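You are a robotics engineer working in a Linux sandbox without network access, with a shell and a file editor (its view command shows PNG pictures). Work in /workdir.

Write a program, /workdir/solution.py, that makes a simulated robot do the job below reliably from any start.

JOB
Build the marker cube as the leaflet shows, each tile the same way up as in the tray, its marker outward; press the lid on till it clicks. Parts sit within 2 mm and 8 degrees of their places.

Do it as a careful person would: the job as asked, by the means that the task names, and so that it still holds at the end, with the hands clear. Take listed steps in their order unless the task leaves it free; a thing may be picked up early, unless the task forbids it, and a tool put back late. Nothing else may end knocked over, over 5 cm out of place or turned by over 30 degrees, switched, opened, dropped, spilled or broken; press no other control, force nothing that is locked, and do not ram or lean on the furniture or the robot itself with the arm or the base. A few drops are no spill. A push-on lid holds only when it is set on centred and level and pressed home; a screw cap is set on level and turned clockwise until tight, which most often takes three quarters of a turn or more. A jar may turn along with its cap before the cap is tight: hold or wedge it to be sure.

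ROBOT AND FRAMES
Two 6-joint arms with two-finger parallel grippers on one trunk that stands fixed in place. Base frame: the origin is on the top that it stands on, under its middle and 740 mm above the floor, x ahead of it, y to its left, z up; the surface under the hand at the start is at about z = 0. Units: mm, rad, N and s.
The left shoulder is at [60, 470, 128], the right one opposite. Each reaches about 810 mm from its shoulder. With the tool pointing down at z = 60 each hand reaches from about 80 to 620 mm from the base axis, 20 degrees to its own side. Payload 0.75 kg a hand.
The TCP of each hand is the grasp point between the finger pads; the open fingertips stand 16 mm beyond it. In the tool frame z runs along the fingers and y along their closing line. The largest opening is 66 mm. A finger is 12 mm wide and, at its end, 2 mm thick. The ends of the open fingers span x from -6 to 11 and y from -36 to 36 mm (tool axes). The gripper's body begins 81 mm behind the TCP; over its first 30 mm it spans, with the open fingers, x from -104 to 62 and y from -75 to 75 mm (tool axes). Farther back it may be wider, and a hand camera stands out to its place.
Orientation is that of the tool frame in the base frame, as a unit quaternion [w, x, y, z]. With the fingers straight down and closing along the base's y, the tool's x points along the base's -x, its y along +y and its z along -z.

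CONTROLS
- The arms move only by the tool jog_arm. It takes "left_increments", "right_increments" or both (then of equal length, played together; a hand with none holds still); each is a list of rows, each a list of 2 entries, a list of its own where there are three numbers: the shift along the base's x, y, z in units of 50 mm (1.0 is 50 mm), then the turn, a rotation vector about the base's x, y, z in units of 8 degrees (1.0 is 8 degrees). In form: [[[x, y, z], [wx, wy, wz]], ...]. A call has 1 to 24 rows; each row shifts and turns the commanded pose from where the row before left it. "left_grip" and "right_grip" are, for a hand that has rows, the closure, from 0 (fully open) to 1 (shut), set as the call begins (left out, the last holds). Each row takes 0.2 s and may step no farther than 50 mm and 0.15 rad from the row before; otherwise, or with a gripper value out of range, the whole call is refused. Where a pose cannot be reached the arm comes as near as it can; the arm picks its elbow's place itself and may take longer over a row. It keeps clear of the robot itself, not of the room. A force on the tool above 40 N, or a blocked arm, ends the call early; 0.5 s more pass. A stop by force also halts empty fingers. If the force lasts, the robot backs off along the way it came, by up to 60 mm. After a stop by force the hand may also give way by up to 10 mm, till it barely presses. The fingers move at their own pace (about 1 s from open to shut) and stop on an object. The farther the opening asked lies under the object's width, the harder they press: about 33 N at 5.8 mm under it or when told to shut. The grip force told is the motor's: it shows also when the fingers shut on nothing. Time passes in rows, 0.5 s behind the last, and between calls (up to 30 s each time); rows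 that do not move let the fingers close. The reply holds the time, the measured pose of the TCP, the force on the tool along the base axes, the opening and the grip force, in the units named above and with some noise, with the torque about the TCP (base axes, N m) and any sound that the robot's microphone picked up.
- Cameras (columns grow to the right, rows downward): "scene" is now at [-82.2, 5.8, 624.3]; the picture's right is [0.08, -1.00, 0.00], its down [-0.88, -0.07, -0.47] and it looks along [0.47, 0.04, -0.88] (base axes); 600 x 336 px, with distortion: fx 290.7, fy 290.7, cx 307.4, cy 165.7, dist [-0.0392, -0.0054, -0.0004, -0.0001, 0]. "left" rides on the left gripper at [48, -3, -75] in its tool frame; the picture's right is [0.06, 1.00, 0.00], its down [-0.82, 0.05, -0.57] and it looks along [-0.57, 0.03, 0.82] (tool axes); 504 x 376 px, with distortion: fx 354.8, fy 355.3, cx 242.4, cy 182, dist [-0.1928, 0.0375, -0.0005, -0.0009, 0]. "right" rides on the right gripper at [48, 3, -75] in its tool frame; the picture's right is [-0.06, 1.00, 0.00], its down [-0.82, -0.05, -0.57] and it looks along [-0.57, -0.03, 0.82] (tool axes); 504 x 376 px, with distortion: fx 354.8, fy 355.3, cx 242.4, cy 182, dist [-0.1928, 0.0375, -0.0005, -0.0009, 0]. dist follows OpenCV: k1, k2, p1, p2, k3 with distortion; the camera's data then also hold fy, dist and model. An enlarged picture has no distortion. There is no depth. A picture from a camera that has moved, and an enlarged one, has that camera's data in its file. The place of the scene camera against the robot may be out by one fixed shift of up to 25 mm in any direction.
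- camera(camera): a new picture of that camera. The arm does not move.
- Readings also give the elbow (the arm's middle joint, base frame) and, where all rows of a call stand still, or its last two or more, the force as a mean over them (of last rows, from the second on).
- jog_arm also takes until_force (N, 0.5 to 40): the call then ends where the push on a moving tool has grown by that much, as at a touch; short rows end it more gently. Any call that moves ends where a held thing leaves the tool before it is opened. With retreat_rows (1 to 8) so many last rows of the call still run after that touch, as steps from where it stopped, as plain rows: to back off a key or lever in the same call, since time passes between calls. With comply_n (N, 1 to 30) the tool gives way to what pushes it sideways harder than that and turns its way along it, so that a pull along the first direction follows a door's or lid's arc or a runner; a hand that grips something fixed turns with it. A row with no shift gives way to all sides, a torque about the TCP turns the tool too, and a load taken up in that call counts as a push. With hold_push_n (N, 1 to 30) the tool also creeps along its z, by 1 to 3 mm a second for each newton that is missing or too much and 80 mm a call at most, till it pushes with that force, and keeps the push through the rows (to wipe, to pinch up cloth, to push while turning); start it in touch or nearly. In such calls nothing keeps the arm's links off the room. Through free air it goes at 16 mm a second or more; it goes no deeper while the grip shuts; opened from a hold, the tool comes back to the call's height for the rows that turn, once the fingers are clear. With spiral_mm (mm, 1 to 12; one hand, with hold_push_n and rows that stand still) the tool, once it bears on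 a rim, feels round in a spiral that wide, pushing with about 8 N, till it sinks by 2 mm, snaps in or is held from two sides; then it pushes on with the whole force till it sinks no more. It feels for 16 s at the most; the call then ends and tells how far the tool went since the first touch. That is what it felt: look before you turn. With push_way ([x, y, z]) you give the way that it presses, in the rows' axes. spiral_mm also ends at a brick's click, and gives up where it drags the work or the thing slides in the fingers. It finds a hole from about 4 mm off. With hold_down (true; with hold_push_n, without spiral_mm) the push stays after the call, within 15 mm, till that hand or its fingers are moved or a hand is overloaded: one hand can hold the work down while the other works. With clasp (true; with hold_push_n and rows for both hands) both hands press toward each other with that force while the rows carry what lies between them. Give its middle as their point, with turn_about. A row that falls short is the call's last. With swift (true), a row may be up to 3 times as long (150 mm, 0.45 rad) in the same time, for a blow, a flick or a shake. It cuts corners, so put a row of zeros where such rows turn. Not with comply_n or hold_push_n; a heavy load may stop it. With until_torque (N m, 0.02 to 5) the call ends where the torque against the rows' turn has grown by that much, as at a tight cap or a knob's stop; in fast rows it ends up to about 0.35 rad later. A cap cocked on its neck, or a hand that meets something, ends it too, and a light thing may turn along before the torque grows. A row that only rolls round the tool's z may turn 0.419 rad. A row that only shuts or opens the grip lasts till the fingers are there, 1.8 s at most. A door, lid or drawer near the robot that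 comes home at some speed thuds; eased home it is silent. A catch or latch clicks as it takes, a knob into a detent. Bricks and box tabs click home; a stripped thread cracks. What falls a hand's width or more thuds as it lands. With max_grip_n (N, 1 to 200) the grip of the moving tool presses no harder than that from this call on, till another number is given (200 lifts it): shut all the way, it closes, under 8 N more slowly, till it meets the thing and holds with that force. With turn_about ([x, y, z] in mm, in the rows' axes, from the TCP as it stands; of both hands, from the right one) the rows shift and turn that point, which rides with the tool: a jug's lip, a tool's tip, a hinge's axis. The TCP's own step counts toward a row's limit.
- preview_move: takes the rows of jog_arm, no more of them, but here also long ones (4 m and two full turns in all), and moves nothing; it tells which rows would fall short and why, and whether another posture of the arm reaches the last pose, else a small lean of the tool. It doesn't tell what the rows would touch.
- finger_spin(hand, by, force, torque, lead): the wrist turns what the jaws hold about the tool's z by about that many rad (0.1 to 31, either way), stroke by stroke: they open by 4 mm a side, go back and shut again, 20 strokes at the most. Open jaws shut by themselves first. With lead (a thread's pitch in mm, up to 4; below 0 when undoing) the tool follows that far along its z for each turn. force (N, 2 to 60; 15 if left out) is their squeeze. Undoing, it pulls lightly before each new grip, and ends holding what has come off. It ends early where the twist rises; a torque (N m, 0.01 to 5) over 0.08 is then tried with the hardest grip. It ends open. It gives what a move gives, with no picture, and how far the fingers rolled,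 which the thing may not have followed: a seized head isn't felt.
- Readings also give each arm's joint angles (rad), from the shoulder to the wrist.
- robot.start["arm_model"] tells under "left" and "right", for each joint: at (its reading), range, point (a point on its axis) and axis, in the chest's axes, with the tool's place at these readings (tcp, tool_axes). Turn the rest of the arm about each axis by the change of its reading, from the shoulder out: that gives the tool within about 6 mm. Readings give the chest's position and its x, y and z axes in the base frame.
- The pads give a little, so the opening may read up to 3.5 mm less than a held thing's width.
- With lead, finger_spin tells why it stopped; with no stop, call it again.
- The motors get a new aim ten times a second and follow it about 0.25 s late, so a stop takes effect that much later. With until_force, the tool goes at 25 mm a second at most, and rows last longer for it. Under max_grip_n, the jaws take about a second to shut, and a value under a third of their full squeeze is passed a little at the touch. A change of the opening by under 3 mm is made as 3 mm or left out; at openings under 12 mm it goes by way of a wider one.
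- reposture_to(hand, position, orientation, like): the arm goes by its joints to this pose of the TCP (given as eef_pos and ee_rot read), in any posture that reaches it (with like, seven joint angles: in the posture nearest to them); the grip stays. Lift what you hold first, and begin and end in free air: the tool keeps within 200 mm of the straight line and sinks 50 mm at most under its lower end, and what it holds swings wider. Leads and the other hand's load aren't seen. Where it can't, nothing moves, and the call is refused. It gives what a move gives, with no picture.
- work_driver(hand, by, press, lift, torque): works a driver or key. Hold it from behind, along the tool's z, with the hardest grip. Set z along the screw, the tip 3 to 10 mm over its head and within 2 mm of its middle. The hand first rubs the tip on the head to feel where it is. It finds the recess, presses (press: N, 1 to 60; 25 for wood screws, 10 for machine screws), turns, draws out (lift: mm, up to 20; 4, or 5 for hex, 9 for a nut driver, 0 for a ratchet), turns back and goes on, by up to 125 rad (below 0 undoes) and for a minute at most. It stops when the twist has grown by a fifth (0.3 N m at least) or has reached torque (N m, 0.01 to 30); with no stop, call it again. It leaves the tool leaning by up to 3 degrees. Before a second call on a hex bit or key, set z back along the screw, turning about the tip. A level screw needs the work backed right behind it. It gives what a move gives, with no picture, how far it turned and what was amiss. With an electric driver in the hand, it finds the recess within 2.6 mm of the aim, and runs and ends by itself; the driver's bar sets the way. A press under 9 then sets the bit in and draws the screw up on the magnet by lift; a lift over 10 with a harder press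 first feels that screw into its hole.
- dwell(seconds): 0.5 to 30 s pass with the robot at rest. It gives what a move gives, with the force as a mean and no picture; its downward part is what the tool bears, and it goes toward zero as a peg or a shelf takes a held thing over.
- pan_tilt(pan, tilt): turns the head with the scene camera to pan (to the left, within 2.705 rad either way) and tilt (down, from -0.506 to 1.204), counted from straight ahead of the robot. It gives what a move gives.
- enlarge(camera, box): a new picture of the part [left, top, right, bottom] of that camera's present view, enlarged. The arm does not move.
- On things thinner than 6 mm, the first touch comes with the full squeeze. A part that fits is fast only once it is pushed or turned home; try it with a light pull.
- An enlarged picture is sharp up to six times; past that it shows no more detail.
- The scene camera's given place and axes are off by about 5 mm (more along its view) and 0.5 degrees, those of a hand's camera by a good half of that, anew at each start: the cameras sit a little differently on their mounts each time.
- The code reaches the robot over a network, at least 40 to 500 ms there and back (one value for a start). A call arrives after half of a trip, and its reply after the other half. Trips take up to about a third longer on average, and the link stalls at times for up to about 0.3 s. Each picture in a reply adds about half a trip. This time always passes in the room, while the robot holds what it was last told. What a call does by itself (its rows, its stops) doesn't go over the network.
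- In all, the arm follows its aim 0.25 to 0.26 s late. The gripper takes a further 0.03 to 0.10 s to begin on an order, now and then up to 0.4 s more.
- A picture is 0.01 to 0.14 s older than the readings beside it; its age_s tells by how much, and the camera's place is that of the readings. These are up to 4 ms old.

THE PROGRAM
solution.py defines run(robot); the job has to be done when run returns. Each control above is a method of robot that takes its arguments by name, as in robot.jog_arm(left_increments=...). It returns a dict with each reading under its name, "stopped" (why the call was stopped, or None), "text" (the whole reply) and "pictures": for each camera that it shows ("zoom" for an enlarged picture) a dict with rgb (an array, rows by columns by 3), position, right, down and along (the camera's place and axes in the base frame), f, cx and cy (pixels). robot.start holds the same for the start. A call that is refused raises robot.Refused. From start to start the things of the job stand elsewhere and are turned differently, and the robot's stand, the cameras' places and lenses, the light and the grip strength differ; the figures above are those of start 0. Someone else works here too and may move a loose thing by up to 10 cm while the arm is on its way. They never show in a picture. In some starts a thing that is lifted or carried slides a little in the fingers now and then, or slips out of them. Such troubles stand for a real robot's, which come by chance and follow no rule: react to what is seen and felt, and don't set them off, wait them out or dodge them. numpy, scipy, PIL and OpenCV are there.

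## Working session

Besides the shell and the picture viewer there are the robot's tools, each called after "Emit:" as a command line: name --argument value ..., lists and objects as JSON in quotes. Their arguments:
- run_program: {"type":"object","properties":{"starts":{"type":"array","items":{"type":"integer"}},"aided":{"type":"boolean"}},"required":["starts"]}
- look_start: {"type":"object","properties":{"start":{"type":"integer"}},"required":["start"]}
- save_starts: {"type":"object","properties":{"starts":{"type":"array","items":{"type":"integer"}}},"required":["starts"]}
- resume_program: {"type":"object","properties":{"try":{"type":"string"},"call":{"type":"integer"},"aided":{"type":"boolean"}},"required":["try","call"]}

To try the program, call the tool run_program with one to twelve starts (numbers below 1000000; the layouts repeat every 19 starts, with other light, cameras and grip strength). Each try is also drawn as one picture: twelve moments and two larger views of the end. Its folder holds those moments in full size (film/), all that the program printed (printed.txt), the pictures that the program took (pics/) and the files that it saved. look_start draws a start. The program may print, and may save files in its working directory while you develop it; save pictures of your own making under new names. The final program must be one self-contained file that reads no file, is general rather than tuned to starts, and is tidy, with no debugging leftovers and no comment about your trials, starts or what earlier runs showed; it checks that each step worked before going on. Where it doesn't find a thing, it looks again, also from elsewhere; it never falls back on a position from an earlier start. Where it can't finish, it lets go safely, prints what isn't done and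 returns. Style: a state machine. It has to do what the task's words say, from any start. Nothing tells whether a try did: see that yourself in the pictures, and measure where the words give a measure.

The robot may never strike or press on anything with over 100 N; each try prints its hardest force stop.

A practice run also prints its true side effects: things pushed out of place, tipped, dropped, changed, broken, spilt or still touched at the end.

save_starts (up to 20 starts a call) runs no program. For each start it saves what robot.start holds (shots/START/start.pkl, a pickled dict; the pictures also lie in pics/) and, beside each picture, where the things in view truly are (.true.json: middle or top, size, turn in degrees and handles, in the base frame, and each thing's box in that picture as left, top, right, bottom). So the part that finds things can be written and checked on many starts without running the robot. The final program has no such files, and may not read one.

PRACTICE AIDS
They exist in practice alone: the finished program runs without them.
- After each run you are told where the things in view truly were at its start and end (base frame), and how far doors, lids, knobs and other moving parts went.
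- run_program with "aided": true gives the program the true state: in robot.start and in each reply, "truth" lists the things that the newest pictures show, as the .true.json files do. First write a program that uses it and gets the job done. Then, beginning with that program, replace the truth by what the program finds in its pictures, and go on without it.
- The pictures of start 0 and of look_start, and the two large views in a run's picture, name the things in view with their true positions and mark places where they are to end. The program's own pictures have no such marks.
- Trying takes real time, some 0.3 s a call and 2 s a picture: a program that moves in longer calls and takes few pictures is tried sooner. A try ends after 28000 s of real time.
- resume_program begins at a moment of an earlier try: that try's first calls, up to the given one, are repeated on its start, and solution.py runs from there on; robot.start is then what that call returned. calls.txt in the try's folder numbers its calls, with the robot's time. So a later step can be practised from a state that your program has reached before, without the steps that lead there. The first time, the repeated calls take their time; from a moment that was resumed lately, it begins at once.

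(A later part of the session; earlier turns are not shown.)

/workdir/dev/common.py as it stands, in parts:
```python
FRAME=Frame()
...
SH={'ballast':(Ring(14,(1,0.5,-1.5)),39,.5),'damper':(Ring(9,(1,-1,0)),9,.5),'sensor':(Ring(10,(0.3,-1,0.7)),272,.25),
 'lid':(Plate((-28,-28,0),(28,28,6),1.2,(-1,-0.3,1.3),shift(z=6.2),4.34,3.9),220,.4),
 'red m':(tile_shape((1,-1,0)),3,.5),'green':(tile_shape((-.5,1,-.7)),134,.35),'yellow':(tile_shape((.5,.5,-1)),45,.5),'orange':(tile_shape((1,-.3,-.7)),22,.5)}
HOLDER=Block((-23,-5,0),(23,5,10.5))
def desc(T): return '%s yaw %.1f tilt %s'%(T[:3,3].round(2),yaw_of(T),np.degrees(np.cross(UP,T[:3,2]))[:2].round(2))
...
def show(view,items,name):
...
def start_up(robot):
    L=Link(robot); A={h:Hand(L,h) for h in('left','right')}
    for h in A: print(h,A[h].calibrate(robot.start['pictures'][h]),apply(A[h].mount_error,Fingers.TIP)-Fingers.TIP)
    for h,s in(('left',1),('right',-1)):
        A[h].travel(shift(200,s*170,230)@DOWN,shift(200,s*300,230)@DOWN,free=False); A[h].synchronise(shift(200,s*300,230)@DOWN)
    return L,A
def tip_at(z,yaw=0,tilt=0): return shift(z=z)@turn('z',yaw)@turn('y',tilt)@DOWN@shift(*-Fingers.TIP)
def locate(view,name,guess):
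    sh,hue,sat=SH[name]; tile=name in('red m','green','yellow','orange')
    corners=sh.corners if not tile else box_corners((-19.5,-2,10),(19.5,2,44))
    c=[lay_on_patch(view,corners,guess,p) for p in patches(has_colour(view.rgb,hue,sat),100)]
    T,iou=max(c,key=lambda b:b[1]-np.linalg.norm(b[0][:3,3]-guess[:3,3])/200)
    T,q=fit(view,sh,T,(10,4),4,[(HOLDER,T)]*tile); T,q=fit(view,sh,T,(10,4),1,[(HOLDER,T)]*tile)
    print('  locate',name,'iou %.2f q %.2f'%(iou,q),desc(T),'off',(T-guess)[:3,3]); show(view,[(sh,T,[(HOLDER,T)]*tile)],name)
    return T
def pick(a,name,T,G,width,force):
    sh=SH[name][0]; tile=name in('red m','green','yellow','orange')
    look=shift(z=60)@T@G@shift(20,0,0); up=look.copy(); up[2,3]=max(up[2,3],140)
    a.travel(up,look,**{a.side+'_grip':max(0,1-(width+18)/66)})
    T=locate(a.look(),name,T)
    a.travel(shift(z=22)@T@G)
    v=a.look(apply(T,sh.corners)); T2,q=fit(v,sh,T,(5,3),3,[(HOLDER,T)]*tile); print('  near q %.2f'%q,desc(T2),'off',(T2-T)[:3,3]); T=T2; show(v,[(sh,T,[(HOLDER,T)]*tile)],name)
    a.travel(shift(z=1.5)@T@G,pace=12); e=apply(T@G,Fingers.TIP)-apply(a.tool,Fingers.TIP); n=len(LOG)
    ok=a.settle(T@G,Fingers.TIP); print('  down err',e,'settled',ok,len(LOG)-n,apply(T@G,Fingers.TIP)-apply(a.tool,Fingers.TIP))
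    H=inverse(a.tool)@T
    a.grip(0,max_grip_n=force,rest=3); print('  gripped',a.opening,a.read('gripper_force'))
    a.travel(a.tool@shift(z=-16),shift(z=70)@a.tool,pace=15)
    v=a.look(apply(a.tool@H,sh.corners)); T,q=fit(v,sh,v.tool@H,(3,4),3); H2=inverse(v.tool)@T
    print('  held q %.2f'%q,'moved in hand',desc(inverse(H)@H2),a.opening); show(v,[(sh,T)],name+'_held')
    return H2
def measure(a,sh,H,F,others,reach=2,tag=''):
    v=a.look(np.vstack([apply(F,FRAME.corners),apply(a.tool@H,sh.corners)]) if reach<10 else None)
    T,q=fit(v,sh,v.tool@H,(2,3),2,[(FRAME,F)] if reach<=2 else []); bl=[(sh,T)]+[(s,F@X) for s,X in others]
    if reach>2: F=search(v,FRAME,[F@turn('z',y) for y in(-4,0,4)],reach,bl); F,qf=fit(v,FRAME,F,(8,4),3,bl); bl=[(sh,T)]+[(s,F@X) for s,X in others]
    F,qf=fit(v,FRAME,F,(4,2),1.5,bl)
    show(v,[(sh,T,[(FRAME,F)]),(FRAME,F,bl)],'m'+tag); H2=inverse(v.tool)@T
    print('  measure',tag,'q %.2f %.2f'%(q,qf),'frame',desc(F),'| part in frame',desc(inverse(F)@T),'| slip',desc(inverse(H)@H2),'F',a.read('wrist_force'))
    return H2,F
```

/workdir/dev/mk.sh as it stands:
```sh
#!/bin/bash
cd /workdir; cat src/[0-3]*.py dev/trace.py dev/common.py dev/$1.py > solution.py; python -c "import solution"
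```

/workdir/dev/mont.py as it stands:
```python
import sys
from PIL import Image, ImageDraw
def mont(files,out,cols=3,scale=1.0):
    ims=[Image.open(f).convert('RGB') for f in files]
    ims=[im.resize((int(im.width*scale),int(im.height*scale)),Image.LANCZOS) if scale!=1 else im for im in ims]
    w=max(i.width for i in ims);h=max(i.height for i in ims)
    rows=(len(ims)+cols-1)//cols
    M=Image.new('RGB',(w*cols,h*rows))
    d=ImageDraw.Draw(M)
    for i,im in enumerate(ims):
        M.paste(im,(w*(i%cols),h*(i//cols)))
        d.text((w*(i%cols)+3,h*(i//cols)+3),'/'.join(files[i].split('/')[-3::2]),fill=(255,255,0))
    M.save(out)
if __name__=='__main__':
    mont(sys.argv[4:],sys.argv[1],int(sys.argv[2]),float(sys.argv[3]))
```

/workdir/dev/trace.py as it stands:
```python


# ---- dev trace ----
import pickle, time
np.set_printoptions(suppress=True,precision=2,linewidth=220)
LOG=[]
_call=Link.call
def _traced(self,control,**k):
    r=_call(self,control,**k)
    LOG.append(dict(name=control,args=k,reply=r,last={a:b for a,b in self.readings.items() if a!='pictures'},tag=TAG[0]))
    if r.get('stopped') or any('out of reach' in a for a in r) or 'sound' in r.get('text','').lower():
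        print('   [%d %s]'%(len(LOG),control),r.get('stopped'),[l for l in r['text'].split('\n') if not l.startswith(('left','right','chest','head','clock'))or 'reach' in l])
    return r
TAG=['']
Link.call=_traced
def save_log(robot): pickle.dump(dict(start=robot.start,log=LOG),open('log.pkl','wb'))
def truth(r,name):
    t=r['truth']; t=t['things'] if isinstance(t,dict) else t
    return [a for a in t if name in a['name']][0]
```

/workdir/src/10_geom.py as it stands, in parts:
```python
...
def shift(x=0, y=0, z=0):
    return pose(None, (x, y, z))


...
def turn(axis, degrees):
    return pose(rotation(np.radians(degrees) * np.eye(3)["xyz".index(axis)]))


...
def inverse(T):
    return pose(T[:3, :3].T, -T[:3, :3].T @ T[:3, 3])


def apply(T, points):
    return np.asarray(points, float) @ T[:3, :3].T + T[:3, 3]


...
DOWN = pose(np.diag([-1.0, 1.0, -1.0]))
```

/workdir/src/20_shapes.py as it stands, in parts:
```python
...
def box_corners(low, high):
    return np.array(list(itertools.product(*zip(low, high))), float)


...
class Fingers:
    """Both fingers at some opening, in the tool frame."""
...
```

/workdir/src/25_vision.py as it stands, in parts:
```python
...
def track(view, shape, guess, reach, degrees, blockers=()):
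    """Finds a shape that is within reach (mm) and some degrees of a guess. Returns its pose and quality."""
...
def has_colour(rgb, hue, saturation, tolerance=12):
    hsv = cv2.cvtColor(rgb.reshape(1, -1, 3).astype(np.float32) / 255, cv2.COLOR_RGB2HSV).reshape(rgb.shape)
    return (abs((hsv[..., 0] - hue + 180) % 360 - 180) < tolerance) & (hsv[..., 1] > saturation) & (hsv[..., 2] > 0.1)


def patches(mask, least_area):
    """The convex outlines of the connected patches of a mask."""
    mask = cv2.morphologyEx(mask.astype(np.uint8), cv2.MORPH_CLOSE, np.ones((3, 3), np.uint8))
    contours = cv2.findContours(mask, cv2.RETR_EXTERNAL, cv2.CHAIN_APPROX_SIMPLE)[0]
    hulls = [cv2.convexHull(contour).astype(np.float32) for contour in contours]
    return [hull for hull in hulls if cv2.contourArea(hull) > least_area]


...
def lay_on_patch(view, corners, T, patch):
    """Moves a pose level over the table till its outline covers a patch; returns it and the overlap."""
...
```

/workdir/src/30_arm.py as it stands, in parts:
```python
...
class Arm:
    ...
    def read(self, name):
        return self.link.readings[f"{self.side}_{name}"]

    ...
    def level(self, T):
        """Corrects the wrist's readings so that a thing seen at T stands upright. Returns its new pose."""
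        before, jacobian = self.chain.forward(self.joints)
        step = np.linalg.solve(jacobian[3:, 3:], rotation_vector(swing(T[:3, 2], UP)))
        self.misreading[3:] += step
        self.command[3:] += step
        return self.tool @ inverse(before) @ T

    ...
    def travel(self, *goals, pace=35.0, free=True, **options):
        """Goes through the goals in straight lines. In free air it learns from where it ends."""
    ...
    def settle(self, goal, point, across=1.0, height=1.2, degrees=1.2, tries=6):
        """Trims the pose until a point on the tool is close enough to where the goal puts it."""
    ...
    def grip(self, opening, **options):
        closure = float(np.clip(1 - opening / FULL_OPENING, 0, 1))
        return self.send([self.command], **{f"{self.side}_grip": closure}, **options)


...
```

View /workdir/dev/a.png

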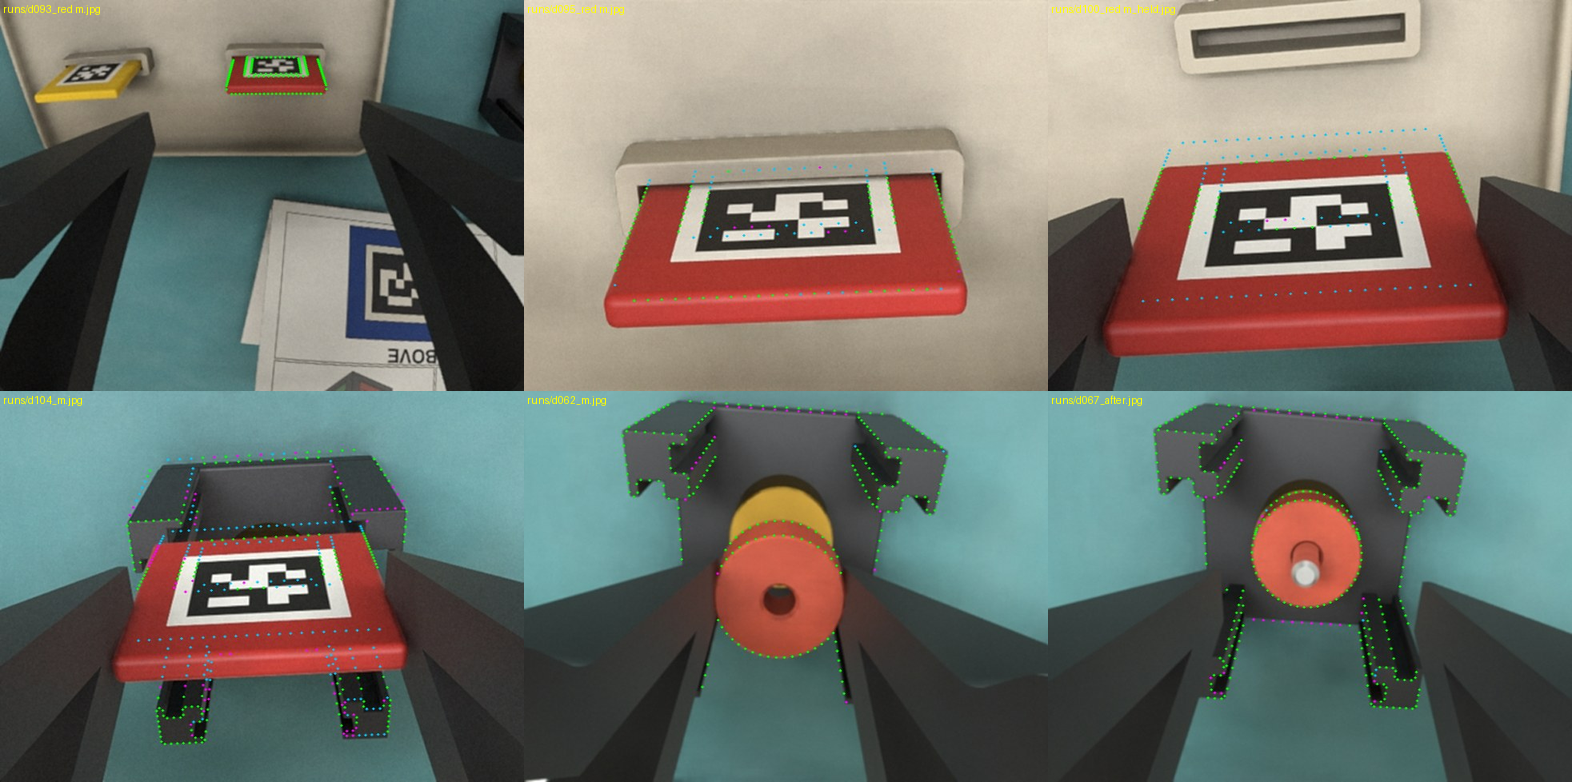

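```bash
cd /workdir; python - <<'E'
s=open('dev/common.py').read()
i=s.index('def locate(')
s=s[:i]+'''def locate(view,name,guess):
    sh,hue,sat=SH[name]; tile=name in('red m','green','yellow','orange')
    corners=sh.corners if not tile else box_corners((-19.5,-2,10),(19.5,2,44))
    c=[lay_on_patch(view,corners,guess,p) for p in patches(has_colour(view.rgb,hue,sat),100)]
    T,iou=max(c,key=lambda b:b[1]-np.linalg.norm(b[0][:3,3]-guess[:3,3])/200)
    T,q=track(view,sh,T,8,4,[(HOLDER,T)]*tile)
    print('  locate',name,'iou %.2f q %.2f'%(iou,q),desc(T),'off',(T-guess)[:3,3]); show(view,[(sh,T,[(HOLDER,T)]*tile)],name)
    return T
def pick(a,name,T,G,width,force):
    sh=SH[name][0]; tile=name in('red m','green','yellow','orange')
    look=shift(z=60)@T@G@shift(20,0,0); up=look.copy(); up[2,3]=max(up[2,3],140)
    a.travel(up,look,**{a.side+'_grip':max(0,1-(width+18)/66)})
    T=locate(a.look(),name,T)
    a.travel(shift(z=22)@T@G)
    v=a.look(apply(T,sh.corners)); T2,q=track(v,sh,T,6,3,[(HOLDER,T)]*tile); print('  near q %.2f'%q,desc(T2),'off',(T2-T)[:3,3]); T=T2; show(v,[(sh,T,[(HOLDER,T)]*tile)],name)
    a.travel(shift(z=1.5)@T@G,pace=12); e=apply(T@G,Fingers.TIP)-apply(a.tool,Fingers.TIP); n=len(LOG)
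    ok=a.settle(T@G,Fingers.TIP); print('  down err',e,'settled',ok,len(LOG)-n,apply(T@G,Fingers.TIP)-apply(a.tool,Fingers.TIP))
    H=inverse(a.tool)@T
    a.grip(0,max_grip_n=force,rest=3); print('  gripped',a.opening,a.read('gripper_force'))
    a.travel(a.tool@shift(z=-16),shift(z=70)@a.tool,pace=15)
    v=a.look(apply(a.tool@H,sh.corners)); T,q=track(v,sh,v.tool@H,4,4); H2=inverse(v.tool)@T
    print('  held q %.2f'%q,'moved in hand',desc(inverse(H)@H2),a.opening); show(v,[(sh,T)],name+'_held')
    return H2
def measure(a,sh,H,F,others,reach=3,tag='',frame=True):
    v=a.look(np.vstack([apply(F,FRAME.corners),apply(a.tool@H,sh.corners)]) if reach<10 else None)
    T,q=track(v,sh,v.tool@H,2.5,2,[(FRAME,F)] if reach<=5 else []); bl=[(sh,T)]+[(s,F@X) for s,X in others]
    qf=0
    if frame: F,qf=track(v,FRAME,F,reach,4 if reach>5 else 2,bl)
    show(v,[(sh,T,[(FRAME,F)]),(FRAME,F,bl)],'m'+tag); H2=inverse(v.tool)@T
    print('  measure',len(LOG),tag,'q %.2f %.2f'%(q,qf),'frame',desc(F),'| part in frame',desc(inverse(F)@T),'| slip',desc(inverse(H)@H2),'F',a.read('wrist_force'))
    return H2,F
def first_look(a,F,yaw=0):
    a.travel(shift(*F[:2,3],150)@turn('z',yaw)@DOWN@shift(0,0,0),shift(*F[:2,3],85)@turn('z',yaw)@DOWN)
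    v=a.look(); F,q=track(v,FRAME,F,25,4); print('first',q,desc(F)); 
    v=a.look(apply(F,FRAME.corners)); F,q=track(v,FRAME,F,4,3); print('zoom',q,desc(F)); show(v,[(FRAME,F)],'frame')
    F=a.level(F); print('levelled',desc(F),a.misreading*1000)
    return F
'''
open('dev/common.py','w').write(s)
E
cat > dev/e8.py <<'E'

def run(robot):
    try:
        tr=lambda n:truth(robot.start,n)
        L,A=start_up(robot)
        t=tr('frame'); F=shift(*t['centre'][:2],0)@turn('z',t['yaw'])
        a=A['right']; F=first_look(a,F); others=[]
        a.travel(shift(z=60)@a.tool)
        name='red m'; t=tr(name); sh=SH[name][0]; T=shift(*t['centre'][:2],4)@turn('z',t['yaw'])
        H=pick(a,name,T,tip_at(35,90),39,25)
        tool=lambda zz,dx=0,dy=0:F@shift(dx,-24.1+dy,zz)@inverse(H)
        a.travel(shift(z=150-a.tool[2,3])@a.tool,tool(90),tool(70)); H,F=measure(a,sh,H,F,others,15)
        a.travel(tool(56)); H,F=measure(a,sh,H,F,others)
        for dx,dy in((0,0),(0,1),(0,-1),(0,1.6),(0,-1.6),(1.5,0),(-2,0),(0,0)):
            print('TRY',dx,dy)
            a.travel(tool(53,dx,dy),pace=8)
            n=len(LOG); ok=a.settle(tool(52,dx,dy),H[:3,3],0.5,1.0,0.8,8); print('  settled',ok,len(LOG)-n); H,F=measure(a,sh,H,F,others)
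            for k in range(2):
                a.travel(shift(z=-4)@a.tool,pace=4,free=False); H,F=measure(a,sh,H,F,others,tag='down')
            a.travel(tool(57),pace=8,free=False)
            H,F=measure(a,sh,H,F,others,tag='up')
    finally: save_log(robot)
E
dev/mk.sh e8
```

```text
(no output)
```

Emit:
run_program --starts '[6]' --aided true

```text
start 6: the program ran to its end; ended at 130 s after 112 calls; force stops 0; side effects: mc red is still touched; picture: runs/011_start6/film.png
truly, at the start (base frame, mm): cube frame middle [182.0, -6.0, 25.0], turned -86.0 degrees; brass ballast middle [110.0, 25.0, 7.0], turned 11.0 degrees; rubber damper middle [93.0, 232.0, 9.0], turned -90.0 degrees; motion sensor middle [185.0, 232.0, 9.0], turned -90.0 degrees; red marker tile middle [188.0, -151.0, 26.0], turned -87.0 degrees; green marker tile middle [102.0, -239.0, 26.0], turned -87.0 degrees; yellow marker tile middle [192.0, -235.0, 26.0], turned -87.0 degrees; orange marker tile middle [98.0, -155.0, 26.0], turned -87.0 degrees; cube lid middle [164.0, 152.0, 11.0], turned -56.0 degrees; marker cube leaflet middle [399.0, 50.0, 133.0], turned -97.0 degrees; cube core tray middle [145.0, 190.0, 6.0], turned -90.0 degrees; marker tile tray middle [145.0, -195.0, 7.0], turned -87.0 degrees
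truly, at the end (base frame, mm): cube frame middle [180.0, -7.0, 25.0], turned -84.0 degrees; brass ballast middle [110.0, 25.0, 7.0], turned 11.0 degrees; rubber damper middle [93.0, 232.0, 9.0], turned -90.0 degrees; motion sensor middle [185.0, 232.0, 9.0], turned -90.0 degrees; red marker tile middle [157.0, -10.0, 76.0], turned -84.0 degrees; green marker tile middle [102.0, -239.0, 26.0], turned -87.0 degrees; yellow marker tile middle [192.0, -235.0, 26.0], turned -87.0 degrees; orange marker tile middle [98.0, -156.0, 26.0], turned -87.0 degrees; cube lid middle [164.0, 152.0, 11.0], turned -56.0 degrees; marker tile tray middle [145.0, -196.0, 7.0], turned -87.0 degrees; cube core tray middle [145.0, 190.0, 6.0], turned -90.0 degrees; marker cube leaflet middle [399.0, 50.0, 133.0], turned -97.0 degrees
 [192.11 -12.37   3.53] yaw -86.2 tilt [ 0.1  -0.71] | part in frame [  0.79 -23.55  50.21] yaw 0.0 tilt [0.39 0.05] | slip [ 0.01 -0.03  0.03] yaw 0.0 tilt [-0.03 -0.01] F [0.7, 8.5, 11.4]
  measure 83 down q 1.00 0.88 frame [192.14 -12.46   4.11] yaw -86.1 tilt [ 0.84 -0.64] | part in frame [  0.4  -24.05  46.88] yaw -0.1 tilt [ 0.38 -0.78] | slip [ 0.   -0.01 -0.04] yaw -0.0 tilt [-0.01 -0.04] F [-0.5, 2.4, 5.9]
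  measure 85 up q 1.00 0.89 frame [191.48 -13.49   3.78] yaw -85.3 tilt [ 0.15 -0.64] | part in frame [ -0.08 -23.6   56.05] yaw -1.0 tilt [0.07 0.19] | slip [0.   0.01 0.  ] yaw 0.0 tilt [0.01 0.02] F [0.0, 0.8, -6.0]
TRY -2 0
  settled True 3
  measure 90  q 1.00 0.92 frame [191.37 -13.28   3.79] yaw -85.3 tilt [ 0.08 -0.7 ] | part in frame [ -2.03 -23.69  51.08] yaw -0.1 tilt [ 0.01 -0.27] | slip [ 0.01 -0.02  0.02] yaw -0.0 tilt [-0.01 -0.06] F [4.1, 18.0, 2.8]
  measure 92 down q 1.00 0.92 frame [191.46 -13.38   3.93] yaw -85.3 tilt [-0.89 -0.93] | part in frame [ -2.11 -23.72  50.55] yaw -0.1 tilt [-0.1   1.14] | slip [0.01 0.   0.01] yaw -0.0 tilt [0.01 0.03] F [0.8, 6.5, 12.4]
  measure 94 down q 1.00 0.92 frame [191.24 -13.     3.47] yaw -85.8 tilt [-0.04 -0.85] | part in frame [ -2.32 -23.54  50.86] yaw 0.4 tilt [-0.12  0.29] | slip [-0.01 -0.01 -0.01] yaw -0.0 tilt [-0.02 -0.02] F [0.1, -3.1, 8.3]
  measure 96 up q 1.00 0.91 frame [191.63 -12.8    3.91] yaw -85.9 tilt [-0.   -0.72] | part in frame [ -0.36 -25.63  53.48] yaw 0.4 tilt [ 0.25 -0.54] | slip [ 0.    0.01 -0.03] yaw 0.0 tilt [ 0.   -0.01] F [-0.3, -1.8, -8.3]
TRY 0 0
  settled False 8
  measure 106  q 1.00 0.93 frame [191.46 -12.8    3.54] yaw -85.9 tilt [ 0.12 -0.65] | part in frame [  1.13 -23.38  50.92] yaw -0.1 tilt [ 0.06 -0.55] | slip [ 0.   -0.02  0.03] yaw -0.0 tilt [-0.    0.02] F [0.0, 7.9, 3.4]
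  measure 108 down q 1.00 0.87 frame [191.72 -13.23   3.96] yaw -85.7 tilt [ 0.58 -0.67] | part in frame [  0.42 -24.    46.18] yaw -0.1 tilt [ 0.07 -1.  ] | slip [ 0.    0.02 -0.02] yaw -0.0 tilt [ 0. -0.] F [0.0, -0.1, 4.2]
  measure 110 down q 1.00 0.86 frame [191.45 -13.03   3.94] yaw -85.5 tilt [ 0.89 -0.62] | part in frame [  0.39 -24.08  42.86] yaw -0.4 tilt [ 0.09 -1.26] | slip [ 0.02 -0.01  0.  ] yaw -0.0 tilt [ 0.   -0.03] F [0.7, 1.1, 4.2]
  measure 112 up q 1.00 0.91 frame [191.48 -14.15   3.69] yaw -84.8 tilt [ 0.05 -0.69] | part in frame [ -0.36 -24.05  54.94] yaw -0.8 tilt [0.07 0.4 ] | slip [-0.01 -0.01 -0.01] yaw 0.0 tilt [-0.    0.03] F [-0.2, 3.1, -6.0]
```

```bash
cd /workdir; cut -c1-175 runs/011_start6/printed.txt
```

```text
left True [ 0.6  -2.76 -0.22]
right True [ 2.94  2.07 -0.56]
first 0.8549019607843137 [169.43  -2.26   3.81] yaw -87.3 tilt [2.34 4.67]
zoom 0.9025270758122743 [169.39  -2.16   3.75] yaw -87.3 tilt [2.36 4.71]
levelled [192.33 -13.25   3.74] yaw -87.3 tilt [ 0.06 -0.05] [  0.     0.     0.   -93.78  18.92  26.81]
  locate red m iou 0.96 q 0.93 [ 194.92 -158.95    6.26] yaw -88.6 tilt [-0.11 -0.56] off [ 6.92 -7.95  2.26]
  near q 1.00 [ 194.24 -158.4     6.67] yaw -88.5 tilt [-0.07 -0.63] off [-0.68  0.55  0.42]
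  down err [ 0.16 -1.2  -2.06] settled True 1 [0.02 0.01 0.2 ]
  gripped 38.1 23.0
  held q 1.00 moved in hand [-0.36  0.17  1.47] yaw -0.1 tilt [0.1  0.28] 38.1
  measure 19  q 1.00 0.82 frame [193.33 -13.77   3.44] yaw -87.4 tilt [ 0.04 -0.61] | part in frame [  0.4  -26.57  69.22] yaw 0.1 tilt [-0.8  -0.52] | slip [ 0.13 -0.2  -0.05
  measure 21  q 1.00 0.90 frame [193.18 -13.49   3.54] yaw -87.3 tilt [ 0.1  -0.66] | part in frame [  0.1  -24.63  54.81] yaw -0.2 tilt [ 0.15 -0.15] | slip [-0.08  0.06  0.1
TRY 0 0
  settled True 5
  measure 28  q 1.00 0.89 frame [193.39 -13.51   3.55] yaw -87.3 tilt [ 0.06 -0.69] | part in frame [ -0.65 -24.3   51.29] yaw 0.0 tilt [ 0.09 -0.12] | slip [ 0.01 -0.   -0.01
  measure 30 down q 1.00 0.88 frame [193.06 -13.19   3.76] yaw -87.3 tilt [ 0.   -0.67] | part in frame [  0.2  -24.59  47.55] yaw 0.1 tilt [ 0.04 -0.11] | slip [ 0.01 -0.01  
  measure 32 down q 1.00 0.87 frame [193.02 -13.17   3.55] yaw -87.3 tilt [ 0.   -0.68] | part in frame [  0.26 -24.64  42.96] yaw 0.1 tilt [ 0.02 -0.13] | slip [ 0.01  0.02 -
  measure 34 up q 1.00 0.91 frame [192.86 -13.79   3.79] yaw -86.7 tilt [-0.02 -0.67] | part in frame [ -0.25 -24.23  53.58] yaw -0.7 tilt [-0.07 -0.53] | slip [-0.01 -0.01  0
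TRY 0 1
  settled True 1
  measure 37  q 1.00 0.92 frame [192.92 -13.52   3.67] yaw -86.6 tilt [ 0.13 -0.68] | part in frame [ -0.14 -23.29  52.06] yaw 0.1 tilt [-0.04 -0.49] | slip [-0.01  0.01  0.01
  measure 39 down q 1.00 0.91 frame [192.89 -13.16   3.44] yaw -86.6 tilt [-0.   -0.74] | part in frame [ -1.2  -23.24  50.53] yaw 0.1 tilt [ 0.15 -0.28] | slip [ 0.05 -0.03  
  measure 41 down q 1.00 0.91 frame [192.9  -12.73   3.52] yaw -86.6 tilt [-0.03 -0.76] | part in frame [ -0.98 -23.47  50.29] yaw 0.1 tilt [ 0.13 -0.17] | slip [-0.01 -0.02 -
  measure 43 up q 1.00 0.90 frame [193.07 -13.04   3.87] yaw -86.6 tilt [ 0.1  -0.67] | part in frame [ -0.64 -23.7   54.86] yaw 0.0 tilt [ 0.16 -0.6 ] | slip [-0.01  0.01 -0.
TRY 0 -1
  settled True 1
  measure 46  q 1.00 0.93 frame [192.88 -12.76   3.79] yaw -86.6 tilt [ 0.04 -0.68] | part in frame [ -0.03 -24.84  51.72] yaw 0.1 tilt [ 0.25 -0.14] | slip [-0.02  0.    0.01
  measure 48 down q 1.00 0.86 frame [192.99 -12.68   3.71] yaw -86.6 tilt [-0.03 -1.  ] | part in frame [ -0.65 -24.76  49.97] yaw 0.2 tilt [-0.18  0.14] | slip [ 0.03  0.02 -
  measure 50 down q 1.00 0.87 frame [192.65 -12.5    3.74] yaw -86.6 tilt [ 0.07 -1.03] | part in frame [ -0.35 -24.61  46.37] yaw 0.1 tilt [-0.29 -0.11] | slip [-0.01 -0.02  
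  measure 52 up q 1.00 0.91 frame [192.64 -12.76   3.78] yaw -86.4 tilt [ 0.02 -0.71] | part in frame [ -0.02 -24.66  52.39] yaw -0.2 tilt [ 0.32 -0.47] | slip [0.01 0.   0.02
TRY 0 1.6
  settled True 1
  measure 55  q 1.00 0.90 frame [192.71 -12.78   3.64] yaw -86.4 tilt [ 0.09 -0.65] | part in frame [ -0.34 -22.84  52.29] yaw -0.1 tilt [ 0.05 -0.19] | slip [ 0.    0.01 -0.0
  measure 57 down q 1.00 0.90 frame [192.88 -12.45   3.55] yaw -86.4 tilt [ 0.1  -0.75] | part in frame [ -0.63 -22.6   50.99] yaw -0.1 tilt [-0.   -0.08] | slip [0.   0.   0.
  measure 59 down q 1.00 0.90 frame [192.69 -12.35   3.4 ] yaw -86.5 tilt [ 0.11 -0.74] | part in frame [ -0.71 -22.57  50.98] yaw -0.0 tilt [-0.03 -0.06] | slip [ 0.04 -0.02 
  measure 61 up q 1.00 0.92 frame [192.75 -12.26   3.96] yaw -86.5 tilt [ 0.1  -0.67] | part in frame [  1.91 -22.9   54.2 ] yaw -0.1 tilt [ 0.26 -0.84] | slip [-0.01  0.    0
TRY 0 -1.6
  settled True 5
  measure 68  q 1.00 0.92 frame [192.67 -12.29   3.79] yaw -86.5 tilt [-0.   -0.71] | part in frame [ -0.12 -25.49  52.04] yaw 0.1 tilt [ 0.05 -0.27] | slip [ 0.01 -0.01 -0.01
  measure 70 down q 1.00 0.94 frame [192.24 -12.15   3.92] yaw -86.9 tilt [-0.5  -0.86] | part in frame [ -0.55 -24.47  49.61] yaw 0.5 tilt [-0.03  0.5 ] | slip [ 0.03 -0.01  
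  measure 72 down q 1.00 0.88 frame [192.24 -12.19   3.63] yaw -87.0 tilt [ 0.12 -0.68] | part in frame [  0.41 -24.38  42.27] yaw 0.6 tilt [ 0.09 -0.54] | slip [-0.02  0.04 -
  measure 74 up q 1.00 0.90 frame [191.93 -12.47   3.55] yaw -86.3 tilt [ 0.05 -0.67] | part in frame [ -0.   -24.28  53.85] yaw -0.7 tilt [ 0.09 -0.51] | slip [ 0.   -0.01  0
TRY 1.5 0
  settled True 3
  measure 79  q 1.00 0.91 frame [192.07 -12.72   3.62] yaw -86.2 tilt [ 0.09 -0.66] | part in frame [  0.85 -23.71  52.75] yaw -0.2 tilt [ 0.24 -0.06] | slip [ 0.01 -0.01  0.0
  measure 81 down q 1.00 0.91 frame [192.11 -12.37   3.53] yaw -86.2 tilt [ 0.1  -0.71] | part in frame [  0.79 -23.55  50.21] yaw 0.0 tilt [0.39 0.05] | slip [ 0.01 -0.03  0.
  measure 83 down q 1.00 0.88 frame [192.14 -12.46   4.11] yaw -86.1 tilt [ 0.84 -0.64] | part in frame [  0.4  -24.05  46.88] yaw -0.1 tilt [ 0.38 -0.78] | slip [ 0.   -0.01 
  measure 85 up q 1.00 0.89 frame [191.48 -13.49   3.78] yaw -85.3 tilt [ 0.15 -0.64] | part in frame [ -0.08 -23.6   56.05] yaw -1.0 tilt [0.07 0.19] | slip [0.   0.01 0.  ] 
TRY -2 0
  settled True 3
  measure 90  q 1.00 0.92 frame [191.37 -13.28   3.79] yaw -85.3 tilt [ 0.08 -0.7 ] | part in frame [ -2.03 -23.69  51.08] yaw -0.1 tilt [ 0.01 -0.27] | slip [ 0.01 -0.02  0.0
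  measure 92 down q 1.00 0.92 frame [191.46 -13.38   3.93] yaw -85.3 tilt [-0.89 -0.93] | part in frame [ -2.11 -23.72  50.55] yaw -0.1 tilt [-0.1   1.14] | slip [0.01 0.   0.
  measure 94 down q 1.00 0.92 frame [191.24 -13.     3.47] yaw -85.8 tilt [-0.04 -0.85] | part in frame [ -2.32 -23.54  50.86] yaw 0.4 tilt [-0.12  0.29] | slip [-0.01 -0.01 -
  measure 96 up q 1.00 0.91 frame [191.63 -12.8    3.91] yaw -85.9 tilt [-0.   -0.72] | part in frame [ -0.36 -25.63  53.48] yaw 0.4 tilt [ 0.25 -0.54] | slip [ 0.    0.01 -0.
TRY 0 0
  settled False 8
  measure 106  q 1.00 0.93 frame [191.46 -12.8    3.54] yaw -85.9 tilt [ 0.12 -0.65] | part in frame [  1.13 -23.38  50.92] yaw -0.1 tilt [ 0.06 -0.55] | slip [ 0.   -0.02  0.
  measure 108 down q 1.00 0.87 frame [191.72 -13.23   3.96] yaw -85.7 tilt [ 0.58 -0.67] | part in frame [  0.42 -24.    46.18] yaw -0.1 tilt [ 0.07 -1.  ] | slip [ 0.    0.02
  measure 110 down q 1.00 0.86 frame [191.45 -13.03   3.94] yaw -85.5 tilt [ 0.89 -0.62] | part in frame [  0.39 -24.08  42.86] yaw -0.4 tilt [ 0.09 -1.26] | slip [ 0.02 -0.01
  measure 112 up q 1.00 0.91 frame [191.48 -14.15   3.69] yaw -84.8 tilt [ 0.05 -0.69] | part in frame [ -0.36 -24.05  54.94] yaw -0.8 tilt [0.07 0.4 ] | slip [-0.01 -0.01 -0.
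```

```bash
cd /workdir
ls runs/008_start4/pics runs/009_start6/pics runs/003_start0/pics | head -80; python - <<'E'
import glob
from PIL import Image
for f in sorted(glob.glob('/workdir/runs/008_start5/pics/*.png'))[:12]: print(f,Image.open(f).size)
E
```

```text
runs/003_start0/pics:
000_left.json
000_left.png
000_right.json
000_right.png
000_scene.json
000_scene.png
003_scene.json
003_scene.png
004_zoom.json
004_zoom.png
005_zoom.json
005_zoom.png
006_zoom.json
006_zoom.png
007_zoom.json
007_zoom.png
008_zoom.json
008_zoom.png
009_zoom.json
009_zoom.png
010_zoom.json
010_zoom.png
011_zoom.json
011_zoom.png
012_zoom.json
012_zoom.png
014_zoom.json
014_zoom.png
016_scene.json
016_scene.png
017_zoom.json
017_zoom.png
018_zoom.json
018_zoom.png
019_zoom.json
019_zoom.png
020_zoom.json
020_zoom.png
021_zoom.json
021_zoom.png
022_zoom.json
022_zoom.png
023_zoom.json
023_zoom.png

runs/008_start4/pics:
000_left.json
000_left.png
000_right.json
000_right.png
000_scene.json
000_scene.png
005_scene.json
005_scene.png
006_zoom.json
006_zoom.png

runs/009_start6/pics:
000_left.json
000_left.png
000_right.json
000_right.png
000_scene.json
000_scene.png
007_scene.json
007_scene.png
008_zoom.json
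008_zoom.png
/workdir/runs/008_start5/pics/000_left.png (504, 376)
/workdir/runs/008_start5/pics/000_right.png (504, 376)
/workdir/runs/008_start5/pics/000_scene.png (600, 336)
/workdir/runs/008_start5/pics/005_scene.png (600, 336)
/workdir/runs/008_start5/pics/006_zoom.png (600, 332)
```

```bash
cd /workdir; python dev/mont.py dev/a.png 2 1.3 runs/008_start5/pics/005_scene.png runs/008_start5/pics/006_zoom.png runs/008_start4/pics/006_zoom.png runs/009_start6/pics/008_zoom.png;  python dev/mont.py dev/b.png 3 0.9 runs/003_start0/pics/00[4-9]_zoom.png runs/003_start0/pics/01[0-2]_zoom.png
```

```text
(no output)
```

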